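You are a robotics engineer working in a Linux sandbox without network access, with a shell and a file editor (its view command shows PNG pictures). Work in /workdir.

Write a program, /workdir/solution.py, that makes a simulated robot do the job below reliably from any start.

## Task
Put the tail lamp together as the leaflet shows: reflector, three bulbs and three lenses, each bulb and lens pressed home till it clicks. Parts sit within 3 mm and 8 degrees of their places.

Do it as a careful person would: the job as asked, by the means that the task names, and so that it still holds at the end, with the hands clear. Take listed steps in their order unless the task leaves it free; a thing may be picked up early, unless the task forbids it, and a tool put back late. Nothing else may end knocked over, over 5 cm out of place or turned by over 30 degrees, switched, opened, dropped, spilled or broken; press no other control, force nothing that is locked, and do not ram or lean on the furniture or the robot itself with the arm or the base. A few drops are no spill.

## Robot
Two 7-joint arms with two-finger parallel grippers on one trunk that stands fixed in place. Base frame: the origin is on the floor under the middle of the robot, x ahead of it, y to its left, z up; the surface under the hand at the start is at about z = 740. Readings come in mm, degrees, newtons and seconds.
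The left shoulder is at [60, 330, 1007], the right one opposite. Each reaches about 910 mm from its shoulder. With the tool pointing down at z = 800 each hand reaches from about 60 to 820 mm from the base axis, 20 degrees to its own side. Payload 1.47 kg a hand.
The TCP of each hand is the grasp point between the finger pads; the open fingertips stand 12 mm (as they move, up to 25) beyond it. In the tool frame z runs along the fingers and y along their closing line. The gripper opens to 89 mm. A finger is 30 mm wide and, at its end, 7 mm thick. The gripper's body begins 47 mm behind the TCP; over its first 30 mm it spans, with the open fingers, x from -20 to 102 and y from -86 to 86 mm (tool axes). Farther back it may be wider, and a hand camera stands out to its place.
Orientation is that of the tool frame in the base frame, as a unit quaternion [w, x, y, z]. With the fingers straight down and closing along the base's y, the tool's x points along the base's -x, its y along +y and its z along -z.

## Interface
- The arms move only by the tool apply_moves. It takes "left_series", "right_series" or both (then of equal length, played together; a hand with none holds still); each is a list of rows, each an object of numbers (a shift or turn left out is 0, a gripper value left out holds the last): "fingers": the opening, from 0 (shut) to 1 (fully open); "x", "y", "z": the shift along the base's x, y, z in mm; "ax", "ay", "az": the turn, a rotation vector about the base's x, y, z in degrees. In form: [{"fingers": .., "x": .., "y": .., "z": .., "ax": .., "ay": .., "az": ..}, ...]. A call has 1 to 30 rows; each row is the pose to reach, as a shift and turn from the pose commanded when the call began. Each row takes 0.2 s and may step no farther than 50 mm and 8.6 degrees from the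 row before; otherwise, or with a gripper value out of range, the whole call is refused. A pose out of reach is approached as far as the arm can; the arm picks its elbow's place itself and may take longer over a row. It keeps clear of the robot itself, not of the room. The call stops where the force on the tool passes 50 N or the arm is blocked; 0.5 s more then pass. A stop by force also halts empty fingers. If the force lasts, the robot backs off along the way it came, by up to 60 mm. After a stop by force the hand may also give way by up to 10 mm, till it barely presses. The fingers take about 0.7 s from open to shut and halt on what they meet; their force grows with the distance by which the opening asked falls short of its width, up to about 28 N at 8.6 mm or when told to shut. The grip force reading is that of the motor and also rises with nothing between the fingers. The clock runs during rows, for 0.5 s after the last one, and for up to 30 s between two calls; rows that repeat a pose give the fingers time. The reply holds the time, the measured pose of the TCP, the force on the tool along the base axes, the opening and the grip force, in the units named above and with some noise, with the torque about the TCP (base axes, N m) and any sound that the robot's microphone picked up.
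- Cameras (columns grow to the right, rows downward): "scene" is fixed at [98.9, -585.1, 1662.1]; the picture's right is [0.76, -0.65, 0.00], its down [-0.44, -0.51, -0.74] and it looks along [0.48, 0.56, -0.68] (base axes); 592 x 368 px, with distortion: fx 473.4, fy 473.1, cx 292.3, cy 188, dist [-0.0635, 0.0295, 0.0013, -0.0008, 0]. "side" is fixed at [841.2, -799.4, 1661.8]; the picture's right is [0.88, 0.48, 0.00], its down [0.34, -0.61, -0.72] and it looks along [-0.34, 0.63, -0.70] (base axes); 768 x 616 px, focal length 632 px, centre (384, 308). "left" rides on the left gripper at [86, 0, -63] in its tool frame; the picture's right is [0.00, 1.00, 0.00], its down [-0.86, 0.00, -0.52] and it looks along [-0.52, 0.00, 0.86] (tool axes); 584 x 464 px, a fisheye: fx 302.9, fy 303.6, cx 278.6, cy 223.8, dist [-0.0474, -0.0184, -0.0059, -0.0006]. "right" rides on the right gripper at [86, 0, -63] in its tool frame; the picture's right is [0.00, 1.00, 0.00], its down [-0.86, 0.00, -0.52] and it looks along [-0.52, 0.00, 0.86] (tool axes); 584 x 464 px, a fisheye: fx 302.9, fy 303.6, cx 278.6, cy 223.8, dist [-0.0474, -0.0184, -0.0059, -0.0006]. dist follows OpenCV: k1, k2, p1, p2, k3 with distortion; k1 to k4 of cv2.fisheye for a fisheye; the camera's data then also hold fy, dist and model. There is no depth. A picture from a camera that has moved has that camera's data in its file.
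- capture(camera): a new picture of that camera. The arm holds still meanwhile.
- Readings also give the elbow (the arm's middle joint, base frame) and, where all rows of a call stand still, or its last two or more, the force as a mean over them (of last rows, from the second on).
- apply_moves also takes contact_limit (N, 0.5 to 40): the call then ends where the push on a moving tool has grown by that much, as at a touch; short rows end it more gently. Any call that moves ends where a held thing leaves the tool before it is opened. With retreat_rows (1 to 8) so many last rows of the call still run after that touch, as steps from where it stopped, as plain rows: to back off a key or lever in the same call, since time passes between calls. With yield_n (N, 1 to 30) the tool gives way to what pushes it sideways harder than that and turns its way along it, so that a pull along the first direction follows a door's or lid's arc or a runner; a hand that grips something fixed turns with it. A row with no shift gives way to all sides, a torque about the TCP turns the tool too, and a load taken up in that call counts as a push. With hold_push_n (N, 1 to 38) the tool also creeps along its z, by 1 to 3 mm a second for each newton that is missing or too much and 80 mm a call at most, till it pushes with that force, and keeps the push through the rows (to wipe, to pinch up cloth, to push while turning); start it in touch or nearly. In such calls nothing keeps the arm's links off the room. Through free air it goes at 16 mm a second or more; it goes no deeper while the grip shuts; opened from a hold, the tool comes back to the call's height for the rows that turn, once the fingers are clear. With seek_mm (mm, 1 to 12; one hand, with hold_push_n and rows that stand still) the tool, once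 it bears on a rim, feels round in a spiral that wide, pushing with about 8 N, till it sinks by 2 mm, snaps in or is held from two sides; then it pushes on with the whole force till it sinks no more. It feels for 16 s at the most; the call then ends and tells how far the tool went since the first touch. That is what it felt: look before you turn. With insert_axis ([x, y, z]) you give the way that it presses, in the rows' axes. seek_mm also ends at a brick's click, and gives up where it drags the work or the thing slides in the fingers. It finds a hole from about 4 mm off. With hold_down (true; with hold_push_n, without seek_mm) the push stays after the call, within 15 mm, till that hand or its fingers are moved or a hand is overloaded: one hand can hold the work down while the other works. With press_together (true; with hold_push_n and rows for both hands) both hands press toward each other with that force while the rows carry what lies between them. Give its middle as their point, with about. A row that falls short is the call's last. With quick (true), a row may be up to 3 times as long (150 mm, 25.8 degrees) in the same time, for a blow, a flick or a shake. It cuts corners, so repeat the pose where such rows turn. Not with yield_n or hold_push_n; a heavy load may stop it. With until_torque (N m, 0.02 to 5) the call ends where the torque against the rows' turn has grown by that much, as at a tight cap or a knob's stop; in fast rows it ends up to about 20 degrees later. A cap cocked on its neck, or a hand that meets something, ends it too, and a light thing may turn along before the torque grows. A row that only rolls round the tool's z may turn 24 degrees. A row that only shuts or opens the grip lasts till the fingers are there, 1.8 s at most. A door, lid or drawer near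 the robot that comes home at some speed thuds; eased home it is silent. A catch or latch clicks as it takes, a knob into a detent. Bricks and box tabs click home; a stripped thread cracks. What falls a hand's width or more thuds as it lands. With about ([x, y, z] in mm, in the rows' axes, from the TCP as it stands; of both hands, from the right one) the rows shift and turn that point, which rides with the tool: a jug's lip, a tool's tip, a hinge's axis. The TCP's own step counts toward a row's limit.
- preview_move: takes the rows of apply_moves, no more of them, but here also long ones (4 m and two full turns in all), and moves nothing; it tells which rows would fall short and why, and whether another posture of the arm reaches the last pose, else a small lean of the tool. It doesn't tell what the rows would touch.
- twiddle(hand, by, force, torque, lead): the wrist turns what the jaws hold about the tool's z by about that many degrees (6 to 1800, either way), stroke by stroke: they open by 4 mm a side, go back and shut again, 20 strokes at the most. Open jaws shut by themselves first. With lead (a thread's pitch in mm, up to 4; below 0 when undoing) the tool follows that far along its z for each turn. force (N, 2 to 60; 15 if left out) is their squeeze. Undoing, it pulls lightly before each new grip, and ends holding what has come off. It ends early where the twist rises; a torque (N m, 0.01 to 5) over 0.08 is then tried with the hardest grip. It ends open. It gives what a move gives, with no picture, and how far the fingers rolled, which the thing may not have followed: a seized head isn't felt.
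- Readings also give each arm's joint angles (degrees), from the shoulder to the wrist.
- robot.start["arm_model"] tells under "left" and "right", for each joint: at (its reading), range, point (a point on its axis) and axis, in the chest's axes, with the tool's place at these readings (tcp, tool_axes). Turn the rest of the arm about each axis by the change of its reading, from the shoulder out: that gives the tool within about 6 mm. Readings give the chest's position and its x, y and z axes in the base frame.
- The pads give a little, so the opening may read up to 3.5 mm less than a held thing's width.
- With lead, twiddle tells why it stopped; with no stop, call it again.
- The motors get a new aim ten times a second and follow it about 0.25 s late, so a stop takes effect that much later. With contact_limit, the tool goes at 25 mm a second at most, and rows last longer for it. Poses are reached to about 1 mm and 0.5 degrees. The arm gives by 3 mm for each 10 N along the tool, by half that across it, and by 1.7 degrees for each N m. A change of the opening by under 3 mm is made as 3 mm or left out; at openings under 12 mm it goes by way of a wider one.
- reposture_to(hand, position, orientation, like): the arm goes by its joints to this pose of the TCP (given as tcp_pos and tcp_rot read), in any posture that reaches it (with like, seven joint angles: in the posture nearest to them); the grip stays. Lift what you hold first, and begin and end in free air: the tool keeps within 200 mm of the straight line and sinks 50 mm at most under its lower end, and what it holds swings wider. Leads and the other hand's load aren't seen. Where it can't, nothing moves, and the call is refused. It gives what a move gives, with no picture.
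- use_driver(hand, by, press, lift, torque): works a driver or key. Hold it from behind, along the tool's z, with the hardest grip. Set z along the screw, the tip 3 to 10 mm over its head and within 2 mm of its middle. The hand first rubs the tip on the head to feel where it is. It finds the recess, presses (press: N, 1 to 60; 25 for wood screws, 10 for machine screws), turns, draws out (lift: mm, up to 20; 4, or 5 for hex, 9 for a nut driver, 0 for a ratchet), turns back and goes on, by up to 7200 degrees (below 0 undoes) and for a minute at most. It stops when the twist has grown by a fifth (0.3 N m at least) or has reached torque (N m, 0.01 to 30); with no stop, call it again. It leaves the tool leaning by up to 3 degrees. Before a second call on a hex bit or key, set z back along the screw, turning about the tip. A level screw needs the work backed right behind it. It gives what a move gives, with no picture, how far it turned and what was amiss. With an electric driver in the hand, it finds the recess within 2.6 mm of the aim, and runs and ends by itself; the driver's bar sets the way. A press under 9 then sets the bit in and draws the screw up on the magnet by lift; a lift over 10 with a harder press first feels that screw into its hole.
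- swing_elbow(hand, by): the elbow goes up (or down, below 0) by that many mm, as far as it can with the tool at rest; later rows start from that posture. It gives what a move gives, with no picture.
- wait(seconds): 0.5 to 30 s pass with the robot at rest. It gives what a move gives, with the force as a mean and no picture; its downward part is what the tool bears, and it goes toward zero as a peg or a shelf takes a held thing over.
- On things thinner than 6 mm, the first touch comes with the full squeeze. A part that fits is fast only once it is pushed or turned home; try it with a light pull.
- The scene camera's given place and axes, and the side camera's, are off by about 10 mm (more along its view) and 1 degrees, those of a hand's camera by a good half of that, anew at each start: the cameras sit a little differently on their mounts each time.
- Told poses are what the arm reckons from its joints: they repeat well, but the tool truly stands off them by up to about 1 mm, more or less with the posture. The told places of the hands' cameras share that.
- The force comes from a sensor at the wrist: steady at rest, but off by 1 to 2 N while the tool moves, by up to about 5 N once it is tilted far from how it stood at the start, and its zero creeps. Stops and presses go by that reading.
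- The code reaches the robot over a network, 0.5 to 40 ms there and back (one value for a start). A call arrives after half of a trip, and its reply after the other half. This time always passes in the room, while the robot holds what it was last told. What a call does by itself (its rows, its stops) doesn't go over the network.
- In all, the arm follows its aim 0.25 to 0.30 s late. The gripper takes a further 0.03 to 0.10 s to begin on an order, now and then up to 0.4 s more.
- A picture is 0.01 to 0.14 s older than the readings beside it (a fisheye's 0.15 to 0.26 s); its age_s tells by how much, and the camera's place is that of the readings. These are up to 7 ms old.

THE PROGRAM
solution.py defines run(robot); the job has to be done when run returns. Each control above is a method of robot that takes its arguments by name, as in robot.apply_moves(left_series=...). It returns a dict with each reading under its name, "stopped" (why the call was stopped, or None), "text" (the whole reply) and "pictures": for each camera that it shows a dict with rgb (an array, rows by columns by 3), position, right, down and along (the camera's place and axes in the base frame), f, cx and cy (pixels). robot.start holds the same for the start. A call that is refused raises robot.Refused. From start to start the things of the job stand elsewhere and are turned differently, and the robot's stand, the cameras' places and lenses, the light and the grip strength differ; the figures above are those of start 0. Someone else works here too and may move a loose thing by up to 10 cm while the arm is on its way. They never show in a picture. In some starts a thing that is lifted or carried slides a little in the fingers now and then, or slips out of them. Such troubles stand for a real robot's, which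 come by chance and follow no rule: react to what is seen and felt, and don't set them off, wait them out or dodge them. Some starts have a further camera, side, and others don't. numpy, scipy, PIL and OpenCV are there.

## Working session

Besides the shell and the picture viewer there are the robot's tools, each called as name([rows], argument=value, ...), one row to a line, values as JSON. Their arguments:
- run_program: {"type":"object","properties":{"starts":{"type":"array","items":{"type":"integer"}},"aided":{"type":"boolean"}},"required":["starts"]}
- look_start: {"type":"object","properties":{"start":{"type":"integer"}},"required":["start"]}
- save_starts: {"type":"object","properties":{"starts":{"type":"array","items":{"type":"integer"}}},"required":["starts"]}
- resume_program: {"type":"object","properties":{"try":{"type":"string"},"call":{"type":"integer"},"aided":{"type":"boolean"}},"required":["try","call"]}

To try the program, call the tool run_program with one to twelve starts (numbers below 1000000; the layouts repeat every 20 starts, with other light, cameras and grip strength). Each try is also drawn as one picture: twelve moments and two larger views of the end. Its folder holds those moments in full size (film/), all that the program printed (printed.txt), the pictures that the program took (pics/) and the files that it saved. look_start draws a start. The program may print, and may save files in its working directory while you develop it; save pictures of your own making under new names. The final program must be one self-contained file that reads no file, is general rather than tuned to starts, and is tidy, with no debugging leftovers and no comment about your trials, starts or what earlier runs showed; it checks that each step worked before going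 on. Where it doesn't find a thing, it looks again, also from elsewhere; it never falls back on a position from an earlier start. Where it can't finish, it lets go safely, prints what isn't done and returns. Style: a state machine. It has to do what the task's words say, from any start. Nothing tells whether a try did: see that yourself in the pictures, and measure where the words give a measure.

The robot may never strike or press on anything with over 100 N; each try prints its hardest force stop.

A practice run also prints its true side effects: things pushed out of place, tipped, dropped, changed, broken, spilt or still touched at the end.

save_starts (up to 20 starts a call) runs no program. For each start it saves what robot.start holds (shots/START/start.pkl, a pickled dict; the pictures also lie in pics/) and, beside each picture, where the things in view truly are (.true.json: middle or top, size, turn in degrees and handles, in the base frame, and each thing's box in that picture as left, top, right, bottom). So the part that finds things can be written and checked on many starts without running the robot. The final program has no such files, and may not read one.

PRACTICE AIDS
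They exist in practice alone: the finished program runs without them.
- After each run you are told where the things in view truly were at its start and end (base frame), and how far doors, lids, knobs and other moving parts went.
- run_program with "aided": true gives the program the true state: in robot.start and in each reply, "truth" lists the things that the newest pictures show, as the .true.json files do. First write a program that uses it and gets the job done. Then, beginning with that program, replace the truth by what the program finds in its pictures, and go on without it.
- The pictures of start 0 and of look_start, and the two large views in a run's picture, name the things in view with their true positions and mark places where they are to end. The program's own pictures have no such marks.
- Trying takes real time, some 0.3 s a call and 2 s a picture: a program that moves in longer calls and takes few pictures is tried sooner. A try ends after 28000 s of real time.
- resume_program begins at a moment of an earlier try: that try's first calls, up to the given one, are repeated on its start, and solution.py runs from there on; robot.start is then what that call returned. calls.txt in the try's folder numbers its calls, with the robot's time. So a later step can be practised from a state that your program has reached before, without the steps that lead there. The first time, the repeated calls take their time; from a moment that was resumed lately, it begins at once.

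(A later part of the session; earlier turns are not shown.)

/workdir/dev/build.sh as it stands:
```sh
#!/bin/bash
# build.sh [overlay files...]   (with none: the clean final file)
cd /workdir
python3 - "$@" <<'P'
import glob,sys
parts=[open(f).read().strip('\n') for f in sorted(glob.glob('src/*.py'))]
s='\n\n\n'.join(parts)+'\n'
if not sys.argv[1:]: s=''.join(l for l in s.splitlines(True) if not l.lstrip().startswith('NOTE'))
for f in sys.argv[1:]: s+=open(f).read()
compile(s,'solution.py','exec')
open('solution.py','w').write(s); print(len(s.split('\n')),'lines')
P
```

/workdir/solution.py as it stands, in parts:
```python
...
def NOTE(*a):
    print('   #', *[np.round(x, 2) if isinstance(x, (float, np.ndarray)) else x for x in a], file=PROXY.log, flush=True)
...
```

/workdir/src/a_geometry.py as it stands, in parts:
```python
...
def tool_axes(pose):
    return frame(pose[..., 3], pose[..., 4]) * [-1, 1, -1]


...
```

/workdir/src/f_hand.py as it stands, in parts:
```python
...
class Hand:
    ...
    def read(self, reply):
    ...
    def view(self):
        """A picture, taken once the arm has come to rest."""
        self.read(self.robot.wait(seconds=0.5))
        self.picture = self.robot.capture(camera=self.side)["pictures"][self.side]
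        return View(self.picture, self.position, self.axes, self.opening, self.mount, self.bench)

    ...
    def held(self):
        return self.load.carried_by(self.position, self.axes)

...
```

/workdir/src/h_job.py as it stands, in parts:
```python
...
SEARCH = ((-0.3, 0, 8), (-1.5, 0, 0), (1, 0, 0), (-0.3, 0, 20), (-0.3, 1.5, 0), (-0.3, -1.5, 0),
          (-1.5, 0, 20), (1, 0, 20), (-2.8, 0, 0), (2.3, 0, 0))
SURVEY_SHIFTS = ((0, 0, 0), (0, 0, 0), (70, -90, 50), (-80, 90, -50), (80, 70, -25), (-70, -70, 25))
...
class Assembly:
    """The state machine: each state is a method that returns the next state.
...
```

```bash
cd /workdir && echo "043_start164 178" > dev/resume.txt && cat > dev/seat164.py <<'P'


SEARCH = SEARCH[:5]
def ON_RESUME(job, state):
    hand = job.hand
    before = hand.pose.copy()
    job.robot.side = hand.side
    hand.read(job.robot.wait(seconds=0.5))
    print('pose before', before, 'now', hand.pose, 'aim', hand.aim, 'opening', hand.opening, hand.joints)
    print('held', hand.held().foot, hand.held().yaw, [t for t in job.robot.start.get('truth') or [] if 'bulb' in t['name']])
    hand.aim = hand.aim + (hand.pose - before); hand.aim_axes = tool_axes(hand.aim)
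    job.steps = job.steps[:1]
    Assembly.recover = lambda self: (self.hand.view(), print([t for t in self.robot.truth if 'bulb' in t['name']], self.hand.held().foot), None)[-1]
    Assembly.finish = lambda self: None
    return state
P
dev/build.sh dev/overlay.py dev/seat164.py
```

```text
1815 lines
```

resume_program(try="042_start164", call=183, aided=true)

```text
start 164: the program ran to its end; ended at 394 s after 114 calls; force stops 0; side effects: tl bulb1 is still touched; picture: runs/044_start164/film.png
truly, at the start (base frame, mm): reflector bowl middle [734.0, 260.0, 748.0], turned 88.0 degrees; stop lamp bulb middle [611.0, -21.0, 758.0], turned -151.0 degrees; tail lamp lens middle [584.0, 142.0, 765.0], turned -106.0 degrees; indicator bulb middle [541.0, 28.0, 755.0], turned 117.0 degrees; indicator bulb middle [533.0, -100.0, 755.0], turned 177.0 degrees; indicator lens middle [693.0, -208.0, 765.0], turned 126.0 degrees; indicator lens middle [662.0, -312.0, 765.0], turned 144.0 degrees; bulb holder middle [585.0, -170.0, 748.0], turned -90.0 degrees
truly, at the end (base frame, mm): reflector bowl middle [690.0, -1.0, 794.0], turned 73.0 degrees; stop lamp bulb middle [690.0, 0.0, 806.0], turned -91.0 degrees; tail lamp lens middle [584.0, 142.0, 765.0], turned -106.0 degrees; indicator bulb middle [541.0, 28.0, 755.0], turned 117.0 degrees; indicator bulb middle [690.0, -96.0, 817.0], turned 108.0 degrees; indicator lens middle [693.0, -208.0, 765.0], turned 126.0 degrees; indicator lens middle [662.0, -312.0, 765.0], turned 144.0 degrees; bulb holder middle [585.0, -170.0, 748.0], turned -90.0 degrees; lamp leaflet middle [971.0, -8.0, 873.0], turned -94.0 degrees; door middle [51.0, 522.0, 999.0], turned to 0.0 degrees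 (shut 0.0, open 100.0); flange nut middle [865.0, -485.0, 746.0], turned -90.0 degrees
truly, parts that move: door turns from 0 (shut) to 100 (open) degrees: 0 at the start, 0 to 0 on the way, 0 at the end
pose before [ 689.9  -100.    848.3    97.38    0.16] now [ 689.7  -100.2   846.     89.84    0.08] aim [ 689.96 -100.22  847.9    97.64   -0.  ] opening 14.8 [ 20.   47.4   0.   67.5   0.   65.1 110.2]
held [ 689.62 -100.11  808.48] 82.24002641823753 [{'name': 'stop lamp bulb', 'centre': [690.0, 0.0, 806.0], 'size': [20.0, 20.0, 37.0], 'yaw': -91.0, 'tilt': 0, 'foot_top_z': [787.0, 824.0]}, {'name': 'indicator bulb', 'centre': [541.0, 28.0, 755.0], 'size': [15.0, 15.0, 31.0], 'yaw': 117.0, 'tilt': 0, 'foot_top_z': [740.0, 771.0]}, {'name': 'indicator bulb', 'centre': [690.0, -98.0, 824.0], 'size': [15.0, 15.0, 31.0], 'yaw': 109.0, 'tilt': 2, 'foot_top_z': [808.0, 840.0]}, {'name': 'bulb holder', 'centre': [585.0, -170.0, 748.0], 'size': [170.0, 50.0, 16.0], 'yaw': -90.0, 'tilt': 0, 'foot_top_z': [740.0, 756.0]}]
seat: the indicator bulb doesn't go in
[{'name': 'stop lamp bulb', 'centre': [690.0, 0.0, 806.0], 'size': [20.0, 20.0, 37.0], 'yaw': -91.0, 'tilt': 0, 'foot_top_z': [787.0, 824.0]}, {'name': 'indicator bulb', 'centre': [541.0, 28.0, 755.0], 'size': [15.0, 15.0, 31.0], 'yaw': 117.0, 'tilt': 0, 'foot_top_z': [740.0, 771.0]}, {'name': 'indicator bulb', 'centre': [690.0, -96.0, 817.0], 'size': [15.0, 15.0, 31.0], 'yaw': 108.0, 'tilt': 3, 'foot_top_z': [801.0, 833.0]}, {'name': 'bulb holder', 'centre': [585.0, -170.0, 748.0], 'size': [170.0, 50.0, 16.0], 'yaw': -90.0, 'tilt': 0, 'foot_top_z': [740.0, 756.0]}] [689.98 -97.94 801.48]
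calls 292 views 2 real 119
```

```bash
cd /workdir && cut -c1-150 runs/044_start164/log.txt | grep -v "twist" | head -75
```

```text
179 266.2 ON_RESUME/_run_code/_run_module_as_main r [ 689.7 -100.2  846. ] F [0.1 0.2 0.1] M [-0.02  0.01  0.01] w 14.8 j [ 20  47   0  68   0  65 110
>> seat 179
180 267.2 view/seat r [ 689.7 -100.2  846. ] F [0.4 0.  0.1] M [0.01 0.05 0.01] w 14.8 j [ 20  47   0  68   0  65 110] 
181 capture 0
   # slide [-0.  0.  0.]
182 268.5 move/touch_down/seat r [ 690.  -100.6  847. ] F [0.3 0.1 0.1] M [-0.01  0.04  0.01] w 14.8 j [ 19  47   1  68  -1  65 103] 
183 269.8 sink/touch_down/seat r [ 689.9 -100.6  837.8] F [ 0.1 -0.1  0.3] M [0.03 0.02 0.01] w 14.8 j [ 19  48   1  68  -1  64 103] 
184 271.5 sink/touch_down/seat r [ 689.9 -100.4  833.7] F [ 0.2 -0.2  0.6] M [0.02 0.05 0.01] w 14.8 j [ 19  48   1  68  -1  64 103] 
   # touch [-0.3, 0] 8.3 [-0.06 -0.18  8.3 ]
185 272.6 nudge/lean/seat r [ 689.9 -100.4  833.7] F [-0.7 -0.6  3.3] M [0.  0.1 0. ] w 14.8 j [ 19  48   1  68  -1  64 103] 
186 273.7 nudge/lean/seat r [ 689.9 -100.5  833.7] F [-1.1 -0.1  5.3] M [0.02 0.12 0.  ] w 14.8 j [ 19  48   1  68  -1  63 103] 
   # leaned 8.3
187 274.9 nudge/seat r [ 689.8 -100.4  833.7] F [-1.8 -0.4  5.4] M [0.03 0.11 0.01] w 14.8 j [ 19  48   2  69  -1  63 101] 
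188 276.0 nudge/seat r [ 689.7 -100.5  833.7] F [-1.5 -0.4  5.2] M [0.04 0.15 0.  ] w 14.8 j [19 48  2 69 -2 63 99] 
189 277.1 nudge/seat r [ 689.8 -100.4  833.7] F [-1.8 -0.4  5.2] M [0.03 0.15 0.  ] w 14.8 j [19 48  2 69 -2 63 98] 
190 278.3 nudge/seat r [ 689.8 -100.3  833.7] F [-1.1 -0.1  5.5] M [0.03 0.11 0.  ] w 14.8 j [19 48  2 68 -2 63 96] 
191 279.4 nudge/seat r [ 689.8 -100.5  833.7] F [-1.6 -0.1  5.2] M [0.02 0.12 0.01] w 14.8 j [19 48  2 69 -2 63 97] 
192 280.6 nudge/seat r [ 689.9 -100.2  833.7] F [-1.4 -0.2  5.3] M [0.03 0.11 0.01] w 14.8 j [19 48  2 68 -2 64 99] 
193 281.7 nudge/seat r [ 689.8 -100.2  833.7] F [-1.4 -0.3  5. ] M [0.04 0.13 0.01] w 14.8 j [ 19  48   1  69  -1  63 101] 
194 282.8 nudge/seat r [ 689.8 -100.4  833.6] F [-1.6 -0.2  5.2] M [0.02 0.13 0.  ] w 14.8 j [ 19  48   1  69  -1  63 103] 
195 284.0 nudge/seat r [ 689.8 -100.3  833.7] F [-1.  -0.1  5.1] M [0.05 0.11 0.01] w 14.8 j [ 20  48   1  68  -1  63 105] 
196 285.1 nudge/seat r [ 689.7 -100.3  833.6] F [-1.7 -0.4  5.1] M [0.05 0.12 0.01] w 14.8 j [ 20  48   0  69   0  63 107] 
197 286.2 nudge/seat r [ 689.8 -100.4  833.6] F [-1.3 -0.7  5.3] M [0.06 0.14 0.01] w 14.8 j [ 20  48   0  69   0  63 108] 
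198 287.4 nudge/seat r [ 689.9 -100.3  833.6] F [-1.7 -0.3  5.8] M [0.11 0.15 0.02] w 14.8 j [ 20  48  -1  68   0  63 110] 
199 288.3 relax/seat r [ 689.9 -100.3  833.7] F [0.1 0.1 0.7] M [0.01 0.01 0.01] w 14.8 j [ 21  48  -1  68   0  64 110] 
200 289.3 rise/seat r [ 689.8 -100.5  838.5] F [ 0.3 -0.1  0.1] M [0.02 0.05 0.01] w 14.8 j [ 21  48  -1  68   0  64 110] 
201 290.4 move/touch_down/seat r [688.5 -99.5 838.6] F [0.4 0.2 0.1] M [-0.03  0.06  0.01] w 14.8 j [ 20  48   1  68  -1  64 103] 
202 292.1 sink/touch_down/seat r [ 688.9 -100.3  833.7] F [0.2 0.  0.7] M [0.01 0.05 0.  ] w 14.8 j [ 20  48   1  69  -1  64 103] 
   # touch [-1.5, 0] 8.3 [-0.94 -0.28  8.3 ]
203 293.2 nudge/lean/seat r [ 689.1 -100.2  833.7] F [ 0.7 -0.3  2.9] M [-0.02  0.03  0.01] w 14.8 j [ 20  48   1  68  -1  64 103] 
204 294.4 nudge/lean/seat r [ 689.4 -100.2  833.7] F [ 0.3 -0.1  5.4] M [0.04 0.02 0.01] w 14.8 j [ 20  48   1  68   0  64 103] 
   # leaned 8.3
205 295.5 nudge/seat r [ 689.4 -100.3  833.7] F [ 0.9 -0.1  4.9] M [0.01 0.1  0.  ] w 14.8 j [ 19  48   1  69  -1  63 101] 
206 296.6 nudge/seat r [ 689.4 -100.3  833.7] F [ 0.9 -0.1  5.4] M [0.03 0.05 0.  ] w 14.8 j [19 48  2 68 -1 64 99] 
207 297.8 nudge/seat r [ 689.2 -100.1  833.7] F [0.6 0.  4.9] M [ 0.03  0.06 -0.01] w 14.8 j [19 48  2 69 -2 63 98] 
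208 298.9 nudge/seat r [ 689.3 -100.4  833.7] F [ 0.3 -0.2  5.2] M [0.02 0.01 0.  ] w 14.8 j [19 48  2 69 -2 63 95] 
209 300.1 nudge/seat r [ 689.2 -100.3  833.7] F [ 0.5 -0.1  5.3] M [0.03 0.06 0.02] w 14.8 j [19 48  2 69 -2 63 97] 
210 301.2 nudge/seat r [ 689.2 -100.4  833.7] F [0.8 0.2 4.9] M [-0.01  0.06  0.01] w 14.8 j [19 48  1 69 -1 63 99] 
211 302.4 nudge/seat r [ 689.1 -100.6  833.7] F [ 0.8 -0.4  5.1] M [0.02 0.09 0.02] w 14.8 j [ 19  48   1  69  -1  63 101] 
212 303.5 nudge/seat r [ 689.2 -100.1  833.7] F [ 0.5 -0.3  5.2] M [0.03 0.06 0.02] w 14.8 j [ 20  48   0  69  -1  63 103] 
213 304.6 nudge/seat r [ 689.3 -100.2  833.7] F [ 0.2 -0.3  5.9] M [ 0.01  0.05 -0.01] w 14.8 j [ 20  48   0  69   0  63 104] 
214 305.8 nudge/seat r [ 689.  -100.1  833.7] F [ 0.4 -0.3  5. ] M [0.03 0.02 0.  ] w 14.8 j [ 20  48   0  69   0  63 106] 
215 306.9 nudge/seat r [ 689.3 -100.3  833.6] F [ 0.3 -0.4  5.1] M [0.01 0.02 0.01] w 14.8 j [ 20  48  -1  69   0  63 108] 
216 308.0 nudge/seat r [ 689.1 -100.4  833.6] F [ 0.4 -0.3  5.3] M [0.04 0.07 0.01] w 14.8 j [ 21  48  -1  69   1  63 110] 
217 309.0 relax/seat r [ 689.1 -100.4  833.7] F [ 0.4 -0.1  0.8] M [0.   0.06 0.01] w 14.8 j [ 20  48  -1  68   1  64 110] 
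218 309.9 rise/seat r [ 688.7 -100.5  838.6] F [0.6 0.  0.1] M [0.01 0.1  0.  ] w 14.8 j [ 20  47  -1  69   2  64 109] 
219 311.1 move/touch_down/seat r [691.  -99.8 838. ] F [0.2 0.1 0.2] M [-0.02  0.03  0.  ] w 14.8 j [ 20  49   0  67   0  65 102] 
220 312.7 sink/touch_down/seat r [691.4 -99.8 833.7] F [ 0.3 -0.3  0.6] M [0.04 0.04 0.01] w 14.8 j [ 20  49   0  67   0  65 102] 
   # touch [1, 0] 8.3 [1.06 0.56 8.3 ]
221 313.9 nudge/lean/seat r [691.8 -99.6 833.7] F [ 0.5 -0.1  3.1] M [-0.01  0.05  0.01] w 14.8 j [ 20  48   0  68   0  63 102] 
222 315.0 nudge/lean/seat r [691.9 -99.7 833.7] F [-0.4  0.1  5.5] M [-0.01  0.09  0.01] w 14.8 j [ 20  48   0  68   0  63 102] 
   # leaned 8.3
223 316.1 nudge/seat r [691.7 -99.9 833.7] F [ 0.8 -0.2  5.1] M [0.03 0.04 0.01] w 14.8 j [ 19  48   1  69   0  62 100] 
224 317.3 nudge/seat r [691.4 -99.9 833.7] F [ 0.3 -0.3  5.1] M [-0.01  0.02  0.  ] w 14.8 j [19 48  1 69 -1 62 99] 
225 318.4 nudge/seat r [ 691.6 -100.2  833.7] F [ 0.6 -0.1  4.7] M [-0.02  0.01  0.  ] w 14.8 j [19 48  1 69 -1 62 97] 
226 319.6 nudge/seat r [ 691.6 -100.2  833.7] F [ 0.9 -0.3  5.2] M [-0.03  0.08  0.02] w 14.8 j [19 48  2 69 -1 63 95] 
227 320.7 nudge/seat r [ 691.2 -100.1  833.7] F [ 1.1 -0.1  4.9] M [-0.01  0.07  0.01] w 14.8 j [19 48  1 70 -1 62 97] 
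228 321.8 nudge/seat r [ 691.6 -100.3  833.7] F [ 0.9 -0.3  4.7] M [0.03 0.01 0.01] w 14.8 j [19 48  1 69  0 62 98] 
229 323.0 nudge/seat r [ 691.4 -100.2  833.7] F [ 0.4 -0.4  4.9] M [0.03 0.05 0.01] w 14.8 j [ 20  48   0  69   0  62 101] 
230 324.1 nudge/seat r [691.5 -99.6 833.7] F [ 0.7 -0.2  4.7] M [0.   0.04 0.01] w 14.8 j [ 20  48   0  69   0  63 102] 
231 325.2 nudge/seat r [691.9 -99.7 833.7] F [ 0.8 -0.3  4.9] M [-0.02 -0.03  0.01] w 14.8 j [ 20  48   0  69   0  62 104] 
232 326.4 nudge/seat r [691.6 -99.5 833.7] F [ 1.2 -0.7  5.1] M [0.03 0.05 0.02] w 14.8 j [ 20  48  -1  69   1  62 106] 
233 327.5 nudge/seat r [691.9 -99.6 833.7] F [ 0.7 -0.3  4.6] M [-0.02  0.05  0.02] w 14.8 j [ 20  48  -1  69   1  62 108] 
234 328.6 nudge/seat r [692.3 -99.8 833.6] F [ 0.7 -0.1  4.8] M [0.01 0.04 0.01] w 14.8 j [ 21  48  -1  69   2  62 110] 
235 329.6 relax/seat r [ 692.  -100.1  833.6] F [0.4 0.  1.1] M [-0.04  0.09  0.  ] w 14.8 j [ 21  48  -1  68   2  63 110] 
236 330.5 rise/seat r [ 691.6 -100.2  838.8] F [0.5 0.  0.2] M [0.   0.08 0.01] w 14.8 j [ 21  48  -1  68   2  64 110] 
237 331.7 move/touch_down/seat r [ 689.3 -100.6  839.1] F [0.4 0.2 0. ] M [-0.03  0.06  0.01] w 14.8 j [ 20  47   0  69   0  63 103] 
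238 333.5 sink/touch_down/seat r [ 689.6 -100.5  833.7] F [0.3 0.  0.8] M [-0.01  0.06  0.01] w 14.8 j [ 20  48   0  69   0  63 102] 
   # touch [-0.3, 0] 8.3 [-0.03 -0.36  8.3 ]
239 334.6 nudge/lean/seat r [689.4 -99.9 833.5] F [0.2 0.2 3.7] M [0.03 0.05 0.01] w 14.8 j [ 20  48   0  69   0  63 102] 
240 335.8 nudge/lean/seat r [689.4 -99.9 833.5] F [0.1 0.2 4.1] M [0.02 0.05 0.01] w 14.8 j [ 20  48   0  69   0  63 102] 
   # leaned 8.1
241 336.9 nudge/seat r [ 689.8 -100.   833.4] F [0.1 0.  5.4] M [0.03 0.08 0.  ] w 14.8 j [ 20  48   0  68   0  63 101] 
242 338.0 nudge/seat r [ 690.  -100.2  833.3] F [-0.2  0.5  5.8] M [0.03 0.02 0.02] w 14.8 j [20 48  1 68  0 64 98] 
243 339.2 nudge/seat r [ 689.7 -100.5  833.4] F [0.8 0.  4. ] M [0.02 0.05 0.  ] w 14.8 j [19 48  1 69 -1 63 97] 
```

```bash
cd /workdir && python3 - <<'P'
s=open('src/h_job.py').read()
old="""          (-1.5, 0, 20), (1, 0, 20), (-2.8, 0, 0), (2.3, 0, 0))"""
new="""          (-1.5, 0, 20), (1, 0, 20), (-2.8, 0, 0), (2.3, 0, 0), (-0.3, 2, 24), (-0.3, -2, 24))"""
assert old in s
open('src/h_job.py','w').write(s.replace(old,new))
P
sed -i 's/^SEARCH = SEARCH\[:5\]/SEARCH = SEARCH[-2:]/' dev/seat164.py && dev/build.sh dev/overlay.py dev/seat164.py
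```

```text
1815 lines
```

resume_program(try="042_start164", call=183, aided=true)

```text
start 164: the program crashed; ended at 377 s after 99 calls; force stops 0; side effects: none; picture: runs/045_start164/film.png
truly, at the start (base frame, mm): reflector bowl middle [734.0, 260.0, 748.0], turned 88.0 degrees; stop lamp bulb middle [611.0, -21.0, 758.0], turned -151.0 degrees; tail lamp lens middle [584.0, 142.0, 765.0], turned -106.0 degrees; indicator bulb middle [541.0, 28.0, 755.0], turned 117.0 degrees; indicator bulb middle [533.0, -100.0, 755.0], turned 177.0 degrees; indicator lens middle [693.0, -208.0, 765.0], turned 126.0 degrees; indicator lens middle [662.0, -312.0, 765.0], turned 144.0 degrees; bulb holder middle [585.0, -170.0, 748.0], turned -90.0 degrees
truly, at the end (base frame, mm): reflector bowl middle [690.0, -1.0, 794.0], turned 73.0 degrees; stop lamp bulb middle [690.0, 0.0, 806.0], turned -91.0 degrees; tail lamp lens middle [584.0, 142.0, 765.0], turned -106.0 degrees; indicator bulb middle [541.0, 28.0, 755.0], turned 117.0 degrees; indicator bulb middle [690.0, -100.0, 803.0], turned 92.0 degrees; indicator lens middle [693.0, -208.0, 765.0], turned 126.0 degrees; indicator lens middle [662.0, -312.0, 765.0], turned 144.0 degrees; bulb holder middle [585.0, -170.0, 748.0], turned -90.0 degrees; lamp leaflet middle [971.0, -8.0, 873.0], turned -94.0 degrees; door middle [51.0, 522.0, 999.0], turned to 0.0 degrees (shut 0.0, open 100.0); flange nut middle [865.0, -485.0, 746.0], turned -90.0 degrees
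truly, parts that move: door turns from 0 (shut) to 100 (open) degrees: 0 at the start, 0 to 0 on the way, 0 at the end
pose before [ 689.9  -100.    848.3    97.38    0.16] now [ 689.9  -100.3   846.4    89.84    0.16] aim [ 689.96 -100.22  847.9    97.64   -0.  ] opening 14.8 [ 20.   47.4   0.   67.5   0.   65.1 110.2]
held [ 689.87 -100.15  808.88] 82.24018265406949 [{'name': 'stop lamp bulb', 'centre': [690.0, 0.0, 806.0], 'size': [20.0, 20.0, 37.0], 'yaw': -91.0, 'tilt': 0, 'foot_top_z': [787.0, 824.0]}, {'name': 'indicator bulb', 'centre': [541.0, 28.0, 755.0], 'size': [15.0, 15.0, 31.0], 'yaw': 117.0, 'tilt': 0, 'foot_top_z': [740.0, 771.0]}, {'name': 'indicator bulb', 'centre': [690.0, -98.0, 824.0], 'size': [15.0, 15.0, 31.0], 'yaw': 109.0, 'tilt': 2, 'foot_top_z': [808.0, 840.0]}, {'name': 'bulb holder', 'centre': [585.0, -170.0, 748.0], 'size': [170.0, 50.0, 16.0], 'yaw': -90.0, 'tilt': 0, 'foot_top_z': [740.0, 756.0]}]
The indicator bulb has clicked home.
calls 277 views 2 real 115
Traceback (most recent call last):
  File "solution.py", line 1793, in run
    while state is not None: state = job.advance(state)
                                     ~~~~~~~~~~~^^^^^^^
  File "solution.py", line 1781, in _adv
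    return _advance(self, state)
  File "solution.py", line 1245, in advance
    return state()
  File "solution.py", line 1681, in check
    self.steps.remove(step)
    ~~~~~~~~~~~~~~~~~^^^^^^
ValueError: list.remove(x): x not in list
```

```bash
cd /workdir && grep -E "^ *#|^>>" runs/045_start164/log.txt | sed 's/ *# twist/t/' | tr '\n' ' ' | cut -c1-2500; echo; tail -30 runs/045_start164/log.txt | grep -v "#" | cut -c1-140 | tail -16
```

```text
>> seat 179    # slide [-0. -0.  0.]    # touch [-0.3, 2] 8.2 [-0.16  2.33  8.2 ]    # leaned 8.2 t 2 8.2 t 2 8.2 t 2 8.2 t 2 8.2 t 2 8.2 t 2 8.2 t 2 8.2 t 2 8.2 t 2 8.2 t 2 8.2 t 2 8.2 t 2 8.2 t -2 8.2 t -2 8.2 t -2 8.2 t -2 8.2 t -2 8.2 t -2 8.2 t -2 8.2 t -2 8.2 t -2 8.2 t -2 8.2 t -2 8.2 t -2 8.2 t -2 8.2 t -2 8.2 t -2 8.2 t -2 8.2 t -2 8.2 t -2 8.2 t -2 8.2 t -2 8.2 t -2 8.2 t -2 8.2 t -2 8.2 t -2 8.2    # touch [-0.3, -2] 8.3 [ 0.1  -1.74  8.3 ]    # leaned 8.2 t 2 8.3 t 2 8.3 t 2 8.3 t 2 8.2 t 2 8.3 t 2 8.3 t 2 8.3 t 2 8.3 t 2 8.3 t 2 8.3 t 2 8.3 t 2 8.3 t -2 8.3 t -2 8.3 t -2 8.3 t -2 8.3 t -2 8.3 t -2 8.3 t -2 8.3 t -2 8.3 t -2 8.2 t -2 8.2 t -2 8.2 t -2 8.2 t -2 8.2 t -2 8.2 t -2 8.2 t -2 8.1 t -2 7.9 t -2 7.6 t -2 7.3 t -2 7.2 t -2 6.8 t -2 6.5 t -2 6.1 t -2 4.3 >> press 264    # pressed indicator bulb 1 [ 0.3 -0.4 13.5] -0.89 [-0.25 -2.41 -0.89] >> release 272 >> check 274    # check [ 0.26 -0.38  0.  ] 0.91 

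>> press 264
265 364.3 nudge/lean/press r [ 689.3 -102.6  827.3] F [0.6 0.  0.1] M [0.01 0.06 0.01] w 14.8 j [ 23  48  -5  69   4  62 124] 
266 365.4 nudge/lean/press r [ 689.6 -102.4  825.9] F [-0.6 -0.3  2.9] M [-0.04  0.11  0.01] w 14.8 j [ 23  48  -5  69   4  62 124] 
267 366.6 nudge/lean/press r [ 689.5 -102.4  825.8] F [-0.5  0.1  5.6] M [0.   0.11 0.01] w 14.8 j [ 23  48  -5  70   4  62 124] 
268 367.7 nudge/lean/press r [ 689.4 -102.4  825.7] F [-0.8 -0.4  7.5] M [-0.07  0.08  0.  ] w 14.8 j [ 23  48  -5  70   4  62 124] 
269 368.8 nudge/lean/press r [ 689.4 -102.5  825.6] F [-1.2 -0.3  9.6] M [-0.02  0.09  0.  ] w 14.8 j [ 23  48  -5  70   4  61 124] 
270 370.0 nudge/lean/press r [ 689.3 -102.5  825.5] F [-2.2 -1.2 13.2] M [-0.07  0.14  0.  ] w 14.8 j [ 24  48  -5  71   4  61 124] 
271 371.1 nudge/lean/press r [ 689.  -102.6  824.5] F [ 0.6 -0.5 13.6] M [-0.07  0.09  0.  ] w 14.8 j [ 24  48  -5  71   4  60 124] ['heard:
272 372.2 relax/press r [ 689.2 -102.7  824.5] F [2.3 1.6 0.2] M [-0.03 -0.08  0.03] w 14.8 j [ 23  48  -5  71   4  61 124] 
>> release 272
273 373.2 open_to/release r [ 688.5 -103.4  824.5] F [ 0.4 -0.2  0.1] M [0.03 0.06 0.01] w 26.8 j [ 23  48  -5  70   5  61 124] 
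274 374.7 rise/release r [ 688.2 -104.3  894.9] F [ 0.3  0.  -0.1] M [-0.01  0.04  0.  ] w 26.8 j [ 23  44  -6  66   4  70 124] 
>> check 274
275 376.1 open_to/check r [ 688.3 -104.3  894. ] F [ 0.6 -0.1  0. ] M [0.01 0.1  0.01] w 88.4 j [ 23  44  -6  66   4  70 124] 
276 377.1 view/check r [ 688.3 -104.3  894.1] F [0.4 0.2 0.2] M [-0.02  0.06  0.01] w 88.4 j [ 23  44  -6  66   4  70 124] 
277 capture 1
```

```bash
cd /workdir && dev/build.sh && diff backup/clean_042.py solution.py; grep -c "NOTE\|truth" solution.py; python3 -m pyflakes solution.py 2>&1 | head
```

```text
1707 lines
1209c1209
<           (-1.5, 0, 20), (1, 0, 20), (-2.8, 0, 0), (2.3, 0, 0))
---
>           (-1.5, 0, 20), (1, 0, 20), (-2.8, 0, 0), (2.3, 0, 0), (-0.3, 2, 24), (-0.3, -2, 24))
0
python3.13: No module named pyflakes
```

run_program(starts=[166,167,168,169,170,171,172,173,174,175,176,177])

```text
start 166: the program ran to its end; ended at 481 s after 360 calls; force stops 0; side effects: none; picture: runs/046_start166/film.png
truly, at the start (base frame, mm): reflector bowl middle [592.0, 115.0, 748.0], turned -53.0 degrees; stop lamp bulb middle [660.0, -197.0, 758.0], turned 62.0 degrees; tail lamp lens middle [707.0, 308.0, 765.0], turned 59.0 degrees; indicator bulb middle [548.0, -16.0, 755.0], turned -109.0 degrees; indicator bulb middle [659.0, -153.0, 755.0], turned 20.0 degrees; indicator lens middle [730.0, -168.0, 765.0], turned 10.0 degrees; indicator lens middle [767.0, -45.0, 765.0], turned -28.0 degrees; distance tube middle [660.0, -855.0, 762.0], turned -90.0 degrees; bright drive sprocket middle [720.0, -515.0, 757.0], turned -90.0 degrees; sprocket board middle [720.0, -515.0, 747.0], turned -90.0 degrees; bulb holder middle [585.0, -120.0, 748.0], turned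 -90.0 degrees
truly, at the end (base frame, mm): reflector bowl middle [690.0, 50.0, 794.0], turned -57.0 degrees; stop lamp bulb middle [690.0, 50.0, 806.0], turned 91.0 degrees; tail lamp lens middle [690.0, 50.0, 805.0], turned 90.0 degrees; indicator bulb middle [690.0, 150.0, 803.0], turned -93.0 degrees; indicator bulb middle [690.0, -50.0, 803.0], turned 87.0 degrees; indicator lens middle [690.0, -50.0, 805.0], turned 10.0 degrees; indicator lens middle [690.0, 150.0, 805.0], turned 2.0 degrees; bright drive sprocket middle [720.0, -515.0, 757.0], turned -90.0 degrees; sprocket board middle [720.0, -515.0, 747.0], turned -90.0 degrees; bulb holder middle [585.0, -120.0, 748.0], turned -90.0 degrees; door middle [51.0, 572.0, 999.0], turned to 0.0 degrees (shut 0.0, open 100.0)
truly, parts that move: door turns from 0 (shut) to 100 (open) degrees: 0 at the start, 0 to 0 on the way, 0 at the end
The reflector lies on its seat.
The stop bulb has clicked home.
The indicator bulb has clicked home.
The indicator bulb has clicked home.
The tail lens has clicked home.
The indicator lens has clicked home.
The indicator lens has clicked home.

start 167: the program ran to its end; ended at 534 s after 377 calls; force stops 0; side effects: none; picture: runs/046_start167/film.png
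truly, at the start (base frame, mm): reflector bowl middle [710.0, 292.0, 748.0], turned 18.0 degrees; stop lamp bulb middle [600.0, -285.0, 758.0], turned 5.0 degrees; tail lamp lens middle [607.0, 276.0, 765.0], turned -134.0 degrees; indicator bulb middle [586.0, -54.0, 755.0], turned -150.0 degrees; indicator bulb middle [633.0, -70.0, 755.0], turned -138.0 degrees; indicator lens middle [841.0, -273.0, 765.0], turned 44.0 degrees; indicator lens middle [607.0, 13.0, 765.0], turned 61.0 degrees; bulb holder middle [585.0, -170.0, 748.0], turned -90.0 degrees
truly, at the end (base frame, mm): reflector bowl middle [690.0, -1.0, 794.0], turned 18.0 degrees; stop lamp bulb middle [690.0, 0.0, 806.0], turned 91.0 degrees; tail lamp lens middle [690.0, 0.0, 805.0], turned -90.0 degrees; indicator bulb middle [690.0, 100.0, 803.0], turned -87.0 degrees; indicator bulb middle [690.0, -100.0, 803.0], turned 88.0 degrees; indicator lens middle [690.0, 100.0, 805.0], turned 43.0 degrees; indicator lens middle [690.0, -100.0, 805.0], turned 61.0 degrees; bulb holder middle [585.0, -170.0, 748.0], turned -90.0 degrees; bright drive sprocket middle [720.0, -565.0, 757.0], turned -90.0 degrees; sprocket board middle [720.0, -565.0, 747.0], turned -90.0 degrees; door middle [51.0, 522.0, 999.0], turned to 0.0 degrees (shut 0.0, open 100.0)
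truly, parts that move: door turns from 0 (shut) to 100 (open) degrees: 0 at the start, 0 to 0 on the way, 0 at the end
The reflector lies on its seat.
The stop bulb has clicked home.
The indicator bulb has clicked home.
The indicator bulb has clicked home.
The tail lens has clicked home.
The indicator lens has clicked home.
The indicator lens has clicked home.

start 168: the program ran to its end; ended at 573 s after 439 calls; force stops 0; side effects: none; picture: runs/046_start168/film.png
truly, at the start (base frame, mm): reflector bowl middle [771.0, 274.0, 748.0], turned 161.0 degrees; stop lamp bulb middle [594.0, 65.0, 758.0], turned 132.0 degrees; tail lamp lens middle [664.0, 276.0, 765.0], turned 135.0 degrees; indicator bulb middle [764.0, -91.0, 755.0], turned -124.0 degrees; indicator bulb middle [750.0, -239.0, 755.0], turned 3.0 degrees; indicator lens middle [602.0, -263.0, 765.0], turned -15.0 degrees; indicator lens middle [721.0, -176.0, 765.0], turned 8.0 degrees; bulb holder middle [585.0, -120.0, 748.0], turned -90.0 degrees
truly, at the end (base frame, mm): reflector bowl middle [690.0, 49.0, 794.0], turned 163.0 degrees; stop lamp bulb middle [690.0, 50.0, 806.0], turned 90.0 degrees; tail lamp lens middle [690.0, 50.0, 805.0], turned 90.0 degrees; indicator bulb middle [690.0, 150.0, 803.0], turned -90.0 degrees; indicator bulb middle [690.0, -50.0, 803.0], turned 91.0 degrees; indicator lens middle [690.0, 150.0, 805.0], turned -33.0 degrees; indicator lens middle [690.0, -50.0, 805.0], turned 12.0 degrees; bright drive sprocket middle [720.0, -515.0, 757.0], turned -90.0 degrees; sprocket board middle [720.0, -515.0, 747.0], turned -90.0 degrees; bulb holder middle [585.0, -120.0, 748.0], turned -90.0 degrees; door middle [51.0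, 572.0, 999.0], turned to 0.0 degrees (shut 0.0, open 100.0)
truly, parts that move: door turns from 0 (shut) to 100 (open) degrees: 0 at the start, 0 to 0 on the way, 0 at the end
The reflector lies on its seat.
The stop bulb has clicked home.
The indicator bulb has clicked home.
The indicator bulb has clicked home.
The tail lens has clicked home.
The indicator lens has clicked home.
The indicator lens has clicked home.

start 169: the program ran to its end; ended at 486 s after 362 calls; force stops 0; side effects: none; picture: runs/046_start169/film.png
truly, at the start (base frame, mm): reflector bowl middle [752.0, 344.0, 748.0], turned 158.0 degrees; stop lamp bulb middle [581.0, 325.0, 758.0], turned 171.0 degrees; tail lamp lens middle [609.0, 423.0, 765.0], turned 31.0 degrees; indicator bulb middle [567.0, 91.0, 755.0], turned 33.0 degrees; indicator bulb middle [653.0, -117.0, 755.0], turned -144.0 degrees; indicator lens middle [774.0, 226.0, 765.0], turned 149.0 degrees; indicator lens middle [584.0, 195.0, 765.0], turned -84.0 degrees; bulb holder middle [585.0, -70.0, 748.0], turned -90.0 degrees; door middle [51.0, 622.0, 999.0], turned to 0.0 degrees (shut 0.0, open 100.0)
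truly, at the end (base frame, mm): reflector bowl middle [691.0, 99.0, 794.0], turned 158.0 degrees; stop lamp bulb middle [690.0, 100.0, 806.0], turned 89.0 degrees; tail lamp lens middle [690.0, 100.0, 805.0], turned 90.0 degrees; indicator bulb middle [690.0, 200.0, 803.0], turned 88.0 degrees; indicator bulb middle [690.0, 0.0, 803.0], turned -93.0 degrees; indicator lens middle [690.0, 0.0, 805.0], turned 149.0 degrees; indicator lens middle [690.0, 200.0, 805.0], turned -84.0 degrees; bright drive sprocket middle [720.0, -465.0, 757.0], turned -90.0 degrees; sprocket board middle [720.0, -465.0, 747.0], turned -90.0 degrees; bulb holder middle [585.0, -70.0, 748.0], turned -90.0 degrees
truly, parts that move: door turns from 0 (shut) to 100 (open) degrees: 0 at the start, 0 to 0 on the way, 0 at the end
The reflector lies on its seat.
The stop bulb has clicked home.
The indicator bulb has clicked home.
The indicator bulb has clicked home.
The tail lens has clicked home.
The indicator lens has clicked home.
The indicator lens has clicked home.

start 170: the program ran to its end; ended at 490 s after 365 calls; force stops 0; side effects: none; picture: runs/046_start170/film.png
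truly, at the start (base frame, mm): reflector bowl middle [635.0, 297.0, 748.0], turned -14.0 degrees; stop lamp bulb middle [524.0, -218.0, 758.0], turned -163.0 degrees; tail lamp lens middle [579.0, 123.0, 765.0], turned -161.0 degrees; indicator bulb middle [701.0, 233.0, 755.0], turned 112.0 degrees; indicator bulb middle [746.0, -188.0, 755.0], turned 39.0 degrees; indicator lens middle [778.0, -20.0, 765.0], turned 106.0 degrees; indicator lens middle [686.0, -166.0, 765.0], turned 17.0 degrees; bulb holder middle [585.0, -120.0, 748.0], turned -90.0 degrees
truly, at the end (base frame, mm): reflector bowl middle [690.0, 49.0, 794.0], turned -13.0 degrees; stop lamp bulb middle [690.0, 50.0, 806.0], turned -89.0 degrees; tail lamp lens middle [690.0, 50.0, 805.0], turned -90.0 degrees; indicator bulb middle [690.0, 150.0, 803.0], turned 92.0 degrees; indicator bulb middle [690.0, -50.0, 803.0], turned 90.0 degrees; indicator lens middle [690.0, 150.0, 805.0], turned 136.0 degrees; indicator lens middle [690.0, -50.0, 805.0], turned 17.0 degrees; bright drive sprocket middle [720.0, -515.0, 757.0], turned -90.0 degrees; sprocket board middle [720.0, -515.0, 747.0], turned -90.0 degrees; bulb holder middle [585.0, -120.0, 748.0], turned -90.0 degrees; door middle [51.0, 572.0, 999.0], turned to 0.0 degrees (shut 0.0, open 100.0)
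truly, parts that move: door turns from 0 (shut) to 100 (open) degrees: 0 at the start, 0 to 0 on the way, 0 at the end
The reflector lies on its seat.
The stop bulb has clicked home.
The indicator bulb has clicked home.
The indicator bulb has clicked home.
The tail lens has clicked home.
The indicator lens has clicked home.
The indicator lens has clicked home.

start 171: the program ran to its end; ended at 544 s after 390 calls; force stops 0; side effects: none; picture: runs/046_start171/film.png
truly, at the start (base frame, mm): reflector bowl middle [601.0, 270.0, 748.0], turned 99.0 degrees; stop lamp bulb middle [566.0, 102.0, 758.0], turned 139.0 degrees; tail lamp lens middle [706.0, 259.0, 765.0], turned -109.0 degrees; indicator bulb middle [591.0, -241.0, 755.0], turned -94.0 degrees; indicator bulb middle [590.0, 58.0, 755.0], turned -159.0 degrees; indicator lens middle [689.0, -160.0, 765.0], turned -18.0 degrees; indicator lens middle [778.0, 80.0, 765.0], turned 79.0 degrees; bulb holder middle [585.0, -120.0, 748.0], turned -90.0 degrees; door middle [51.0, 572.0, 999.0], turned to 0.0 degrees (shut 0.0, open 100.0)
truly, at the end (base frame, mm): reflector bowl middle [690.0, 49.0, 794.0], turned 99.0 degrees; stop lamp bulb middle [690.0, 50.0, 806.0], turned 89.0 degrees; tail lamp lens middle [690.0, 50.0, 805.0], turned -90.0 degrees; indicator bulb middle [690.0, -50.0, 803.0], turned -93.0 degrees; indicator bulb middle [690.0, 150.0, 803.0], turned -90.0 degrees; indicator lens middle [690.0, -50.0, 805.0], turned -4.0 degrees; indicator lens middle [690.0, 150.0, 805.0], turned 79.0 degrees; bright drive sprocket middle [720.0, -515.0, 757.0], turned -90.0 degrees; sprocket board middle [720.0, -515.0, 747.0], turned -90.0 degrees; bulb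 holder middle [585.0, -120.0, 748.0], turned -90.0 degrees; door middle [51.0, 572.0, 999.0], turned to 0.0 degrees (shut 0.0, open 100.0)
truly, parts that move: door turns from 0 (shut) to 100 (open) degrees: 0 at the start, 0 to 0 on the way, 0 at the end
The reflector lies on its seat.
The stop bulb has clicked home.
The indicator bulb has clicked home.
The indicator bulb has clicked home.
The tail lens has clicked home.
approach: the indicator lens is no longer where it was
The indicator lens has clicked home.
The indicator lens has clicked home.

start 172: the program ran to its end; ended at 821 s after 570 calls; force stops 0; side effects: none; picture: runs/046_start172/film.png
truly, at the start (base frame, mm): reflector bowl middle [724.0, 262.0, 748.0], turned -11.0 degrees; stop lamp bulb middle [692.0, -170.0, 758.0], turned 32.0 degrees; tail lamp lens middle [580.0, 276.0, 765.0], turned -130.0 degrees; indicator bulb middle [594.0, -247.0, 755.0], turned -79.0 degrees; indicator bulb middle [618.0, 144.0, 755.0], turned 107.0 degrees; indicator lens middle [576.0, 56.0, 765.0], turned -101.0 degrees; indicator lens middle [763.0, -131.0, 765.0], turned 55.0 degrees
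truly, at the end (base frame, mm): reflector bowl middle [691.0, 49.0, 794.0], turned -3.0 degrees; stop lamp bulb middle [690.0, 50.0, 806.0], turned 90.0 degrees; tail lamp lens middle [690.0, 50.0, 805.0], turned -90.0 degrees; indicator bulb middle [690.0, -50.0, 803.0], turned -90.0 degrees; indicator bulb middle [690.0, 150.0, 803.0], turned -91.0 degrees; indicator lens middle [690.0, 150.0, 805.0], turned -101.0 degrees; indicator lens middle [690.0, -50.0, 805.0], turned 84.0 degrees; bright drive sprocket middle [720.0, -515.0, 757.0], turned -90.0 degrees; sprocket board middle [720.0, -515.0, 747.0], turned -90.0 degrees; bulb holder middle [585.0, -120.0, 748.0], turned -90.0 degrees; door middle [51.0, 572.0, 999.0], turned to 0.0 degrees (shut 0.0, open 100.0)
truly, parts that move: door turns from 0 (shut) to 100 (open) degrees: 0 at the start, 0 to 0 on the way, 0 at the end
The reflector lies on its seat.
inspect: the indicator lens is no longer where it was
The stop bulb has clicked home.
press: the indicator bulb doesn't go home
check: the indicator bulb hasn't stayed where it was put
The indicator bulb has clicked home.
The indicator bulb has clicked home.
The tail lens has clicked home.
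The indicator lens has clicked home.
The indicator lens has clicked home.

start 173: the program ran to its end; ended at 432 s after 326 calls; force stops 0; side effects: none; picture: runs/046_start173/film.png
truly, at the start (base frame, mm): reflector bowl middle [410.0, 648.0, 748.0], turned 112.0 degrees; stop lamp bulb middle [562.0, 527.0, 758.0], turned -38.0 degrees; tail lamp lens middle [374.0, 450.0, 765.0], turned 121.0 degrees; indicator bulb middle [450.0, 358.0, 755.0], turned -89.0 degrees; indicator bulb middle [656.0, 167.0, 755.0], turned -135.0 degrees; indicator lens middle [655.0, 459.0, 765.0], turned -42.0 degrees; indicator lens middle [751.0, 293.0, 765.0], turned 27.0 degrees; bulb holder middle [569.0, 258.0, 748.0], turned -45.0 degrees; lamp leaflet middle [734.0, 596.0, 873.0], turned -47.0 degrees
truly, at the end (base frame, mm): reflector bowl middle [523.0, 453.0, 794.0], turned 112.0 degrees; stop lamp bulb middle [523.0, 453.0, 806.0], turned -45.0 degrees; tail lamp lens middle [523.0, 453.0, 805.0], turned 135.0 degrees; indicator bulb middle [452.0, 523.0, 803.0], turned -43.0 degrees; indicator bulb middle [594.0, 382.0, 803.0], turned -45.0 degrees; indicator lens middle [594.0, 382.0, 805.0], turned -42.0 degrees; indicator lens middle [452.0, 523.0, 805.0], turned 27.0 degrees; bulb holder middle [569.0, 258.0, 748.0], turned -45.0 degrees; lamp leaflet middle [734.0, 596.0, 873.0], turned -47.0 degrees
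The reflector lies on its seat.
The stop bulb has clicked home.
The indicator bulb has clicked home.
The indicator bulb has clicked home.
The tail lens has clicked home.
The indicator lens has clicked home.
The indicator lens has clicked home.

start 174: the program ran to its end; ended at 487 s after 357 calls; force stops 0; side effects: none; picture: runs/046_start174/film.png
truly, at the start (base frame, mm): reflector bowl middle [608.0, 41.0, 748.0], turned -115.0 degrees; stop lamp bulb middle [603.0, 272.0, 758.0], turned 70.0 degrees; tail lamp lens middle [585.0, 140.0, 765.0], turned 139.0 degrees; indicator bulb middle [700.0, -232.0, 755.0], turned -89.0 degrees; indicator bulb middle [665.0, -158.0, 755.0], turned 93.0 degrees; indicator lens middle [759.0, -154.0, 765.0], turned -112.0 degrees; indicator lens middle [780.0, 48.0, 765.0], turned 157.0 degrees; bulb holder middle [585.0, -120.0, 748.0], turned -90.0 degrees
truly, at the end (base frame, mm): reflector bowl middle [690.0, 50.0, 794.0], turned -11.0 degrees; stop lamp bulb middle [690.0, 50.0, 806.0], turned 90.0 degrees; tail lamp lens middle [690.0, 50.0, 805.0], turned 90.0 degrees; indicator bulb middle [690.0, -50.0, 803.0], turned -90.0 degrees; indicator lens middle [690.0, -50.0, 805.0], turned -112.0 degrees; indicator lens middle [690.0, 150.0, 805.0], turned 155.0 degrees; bright drive sprocket middle [720.0, -515.0, 757.0], turned -90.0 degrees; sprocket board middle [720.0, -515.0, 747.0], turned -90.0 degrees; bulb holder middle [585.0, -120.0, 748.0], turned -90.0 degrees; door middle [51.0, 572.0, 999.0], turned to 0.0 degrees (shut 0.0, open 100.0)
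truly, parts that move: door turns from 0 (shut) to 100 (open) degrees: 0 at the start, 0 to 0 on the way, 0 at the end
The reflector lies on its seat.
The stop bulb has clicked home.
The indicator bulb has clicked home.
The indicator bulb has clicked home.
The tail lens has clicked home.
The indicator lens has clicked home.
The indicator lens has clicked home.

start 175: the program ran to its end; ended at 569 s after 394 calls; force stops 0; side effects: none; picture: runs/046_start175/film.png
truly, at the start (base frame, mm): reflector bowl middle [576.0, 300.0, 748.0], turned -1.0 degrees; stop lamp bulb middle [766.0, -26.0, 758.0], turned -64.0 degrees; tail lamp lens middle [591.0, 90.0, 765.0], turned -84.0 degrees; indicator bulb middle [523.0, -290.0, 755.0], turned 162.0 degrees; indicator bulb middle [540.0, -36.0, 755.0], turned -100.0 degrees; indicator lens middle [744.0, -167.0, 765.0], turned 24.0 degrees; indicator lens middle [759.0, -261.0, 765.0], turned -40.0 degrees; bright drive sprocket middle [720.0, -565.0, 757.0], turned -90.0 degrees; sprocket board middle [720.0, -565.0, 747.0], turned -90.0 degrees; distance tube middle [660.0, -905.0, 762.0], turned -90.0 degrees
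truly, at the end (base frame, mm): reflector bowl middle [690.0, -1.0, 794.0], turned 4.0 degrees; stop lamp bulb middle [690.0, 0.0, 806.0], turned -89.0 degrees; tail lamp lens middle [690.0, 0.0, 805.0], turned -90.0 degrees; indicator bulb middle [690.0, -100.0, 803.0], turned 90.0 degrees; indicator bulb middle [690.0, 100.0, 803.0], turned -90.0 degrees; indicator lens middle [690.0, 100.0, 805.0], turned 9.0 degrees; indicator lens middle [690.0, -100.0, 805.0], turned -41.0 degrees; bulb holder middle [585.0, -170.0, 748.0], turned -90.0 degrees; bright drive sprocket middle [720.0, -565.0, 757.0], turned -90.0 degrees; sprocket board middle [720.0, -565.0, 747.0], turned -90.0 degrees; door middle [51.0, 522.0, 999.0], turned to 0.0 degrees (shut 0.0, open 100.0)
truly, parts that move: door turns from 0 (shut) to 100 (open) degrees: 0 at the start, 0 to 0 on the way, 0 at the end
reach: the reflector is no longer where it was
The reflector lies on its seat.
The stop bulb has clicked home.
The indicator bulb has clicked home.
The indicator bulb has clicked home.
The tail lens has clicked home.
The indicator lens has clicked home.
The indicator lens has clicked home.

start 176: the program ran to its end; ended at 501 s after 358 calls; force stops 0; side effects: none; picture: runs/046_start176/film.png
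truly, at the start (base frame, mm): reflector bowl middle [588.0, 250.0, 748.0], turned -56.0 degrees; stop lamp bulb middle [662.0, -117.0, 758.0], turned 7.0 degrees; tail lamp lens middle [693.0, 282.0, 765.0], turned 51.0 degrees; indicator bulb middle [587.0, 95.0, 755.0], turned -99.0 degrees; indicator bulb middle [711.0, -99.0, 755.0], turned -33.0 degrees; indicator lens middle [726.0, -156.0, 765.0], turned 71.0 degrees; indicator lens middle [762.0, 34.0, 765.0], turned 75.0 degrees
truly, at the end (base frame, mm): reflector bowl middle [691.0, 49.0, 794.0], turned -56.0 degrees; stop lamp bulb middle [690.0, 50.0, 806.0], turned 90.0 degrees; tail lamp lens middle [690.0, 50.0, 805.0], turned 90.0 degrees; indicator bulb middle [690.0, 150.0, 803.0], turned -88.0 degrees; indicator bulb middle [690.0, -50.0, 803.0], turned -91.0 degrees; indicator lens middle [690.0, -50.0, 805.0], turned 71.0 degrees; indicator lens middle [690.0, 150.0, 805.0], turned 75.0 degrees; bright drive sprocket middle [720.0, -515.0, 757.0], turned -90.0 degrees; sprocket board middle [720.0, -515.0, 747.0], turned -90.0 degrees; bulb holder middle [585.0, -120.0, 748.0], turned -90.0 degrees; door middle [51.0, 572.0, 999.0], turned to 0.0 degrees (shut 0.0, open 100.0)
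truly, parts that move: door turns from 0 (shut) to 100 (open) degrees: 0 at the start, 0 to 0 on the way, 0 at the end
The reflector lies on its seat.
The stop bulb has clicked home.
The indicator bulb has clicked home.
The indicator bulb has clicked home.
The tail lens has clicked home.
The indicator lens has clicked home.
The indicator lens has clicked home.

start 177: the program ran to its end; ended at 511 s after 386 calls; force stops 0; side effects: none; picture: runs/046_start177/film.png
truly, at the start (base frame, mm): reflector bowl middle [578.0, 335.0, 748.0], turned -59.0 degrees; stop lamp bulb middle [653.0, -241.0, 758.0], turned -125.0 degrees; tail lamp lens middle [590.0, 115.0, 765.0], turned 61.0 degrees; indicator bulb middle [546.0, 243.0, 755.0], turned -49.0 degrees; indicator bulb middle [553.0, 14.0, 755.0], turned -115.0 degrees; indicator lens middle [722.0, -157.0, 765.0], turned -104.0 degrees; indicator lens middle [780.0, 6.0, 765.0], turned 136.0 degrees; bulb holder middle [585.0, -120.0, 748.0], turned -90.0 degrees
truly, at the end (base frame, mm): reflector bowl middle [690.0, 49.0, 794.0], turned -74.0 degrees; stop lamp bulb middle [690.0, 50.0, 806.0], turned -92.0 degrees; tail lamp lens middle [690.0, 50.0, 805.0], turned 90.0 degrees; indicator bulb middle [690.0, 150.0, 803.0], turned -93.0 degrees; indicator bulb middle [690.0, -50.0, 803.0], turned -88.0 degrees; indicator lens middle [690.0, -50.0, 805.0], turned -104.0 degrees; indicator lens middle [690.0, 150.0, 805.0], turned 135.0 degrees; bright drive sprocket middle [720.0, -515.0, 757.0], turned -90.0 degrees; sprocket board middle [720.0, -515.0, 747.0], turned -90.0 degrees; bulb holder middle [585.0, -120.0, 748.0], turned -90.0 degrees; door middle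 [51.0, 572.0, 999.0], turned to 0.0 degrees (shut 0.0, open 100.0)
truly, parts that move: door turns from 0 (shut) to 100 (open) degrees: 0 at the start, 0 to 0 on the way, 0 at the end
The reflector lies on its seat.
The stop bulb has clicked home.
The indicator bulb has clicked home.
The indicator bulb has clicked home.
The tail lens has clicked home.
The indicator lens has clicked home.
The indicator lens has clicked home.
```

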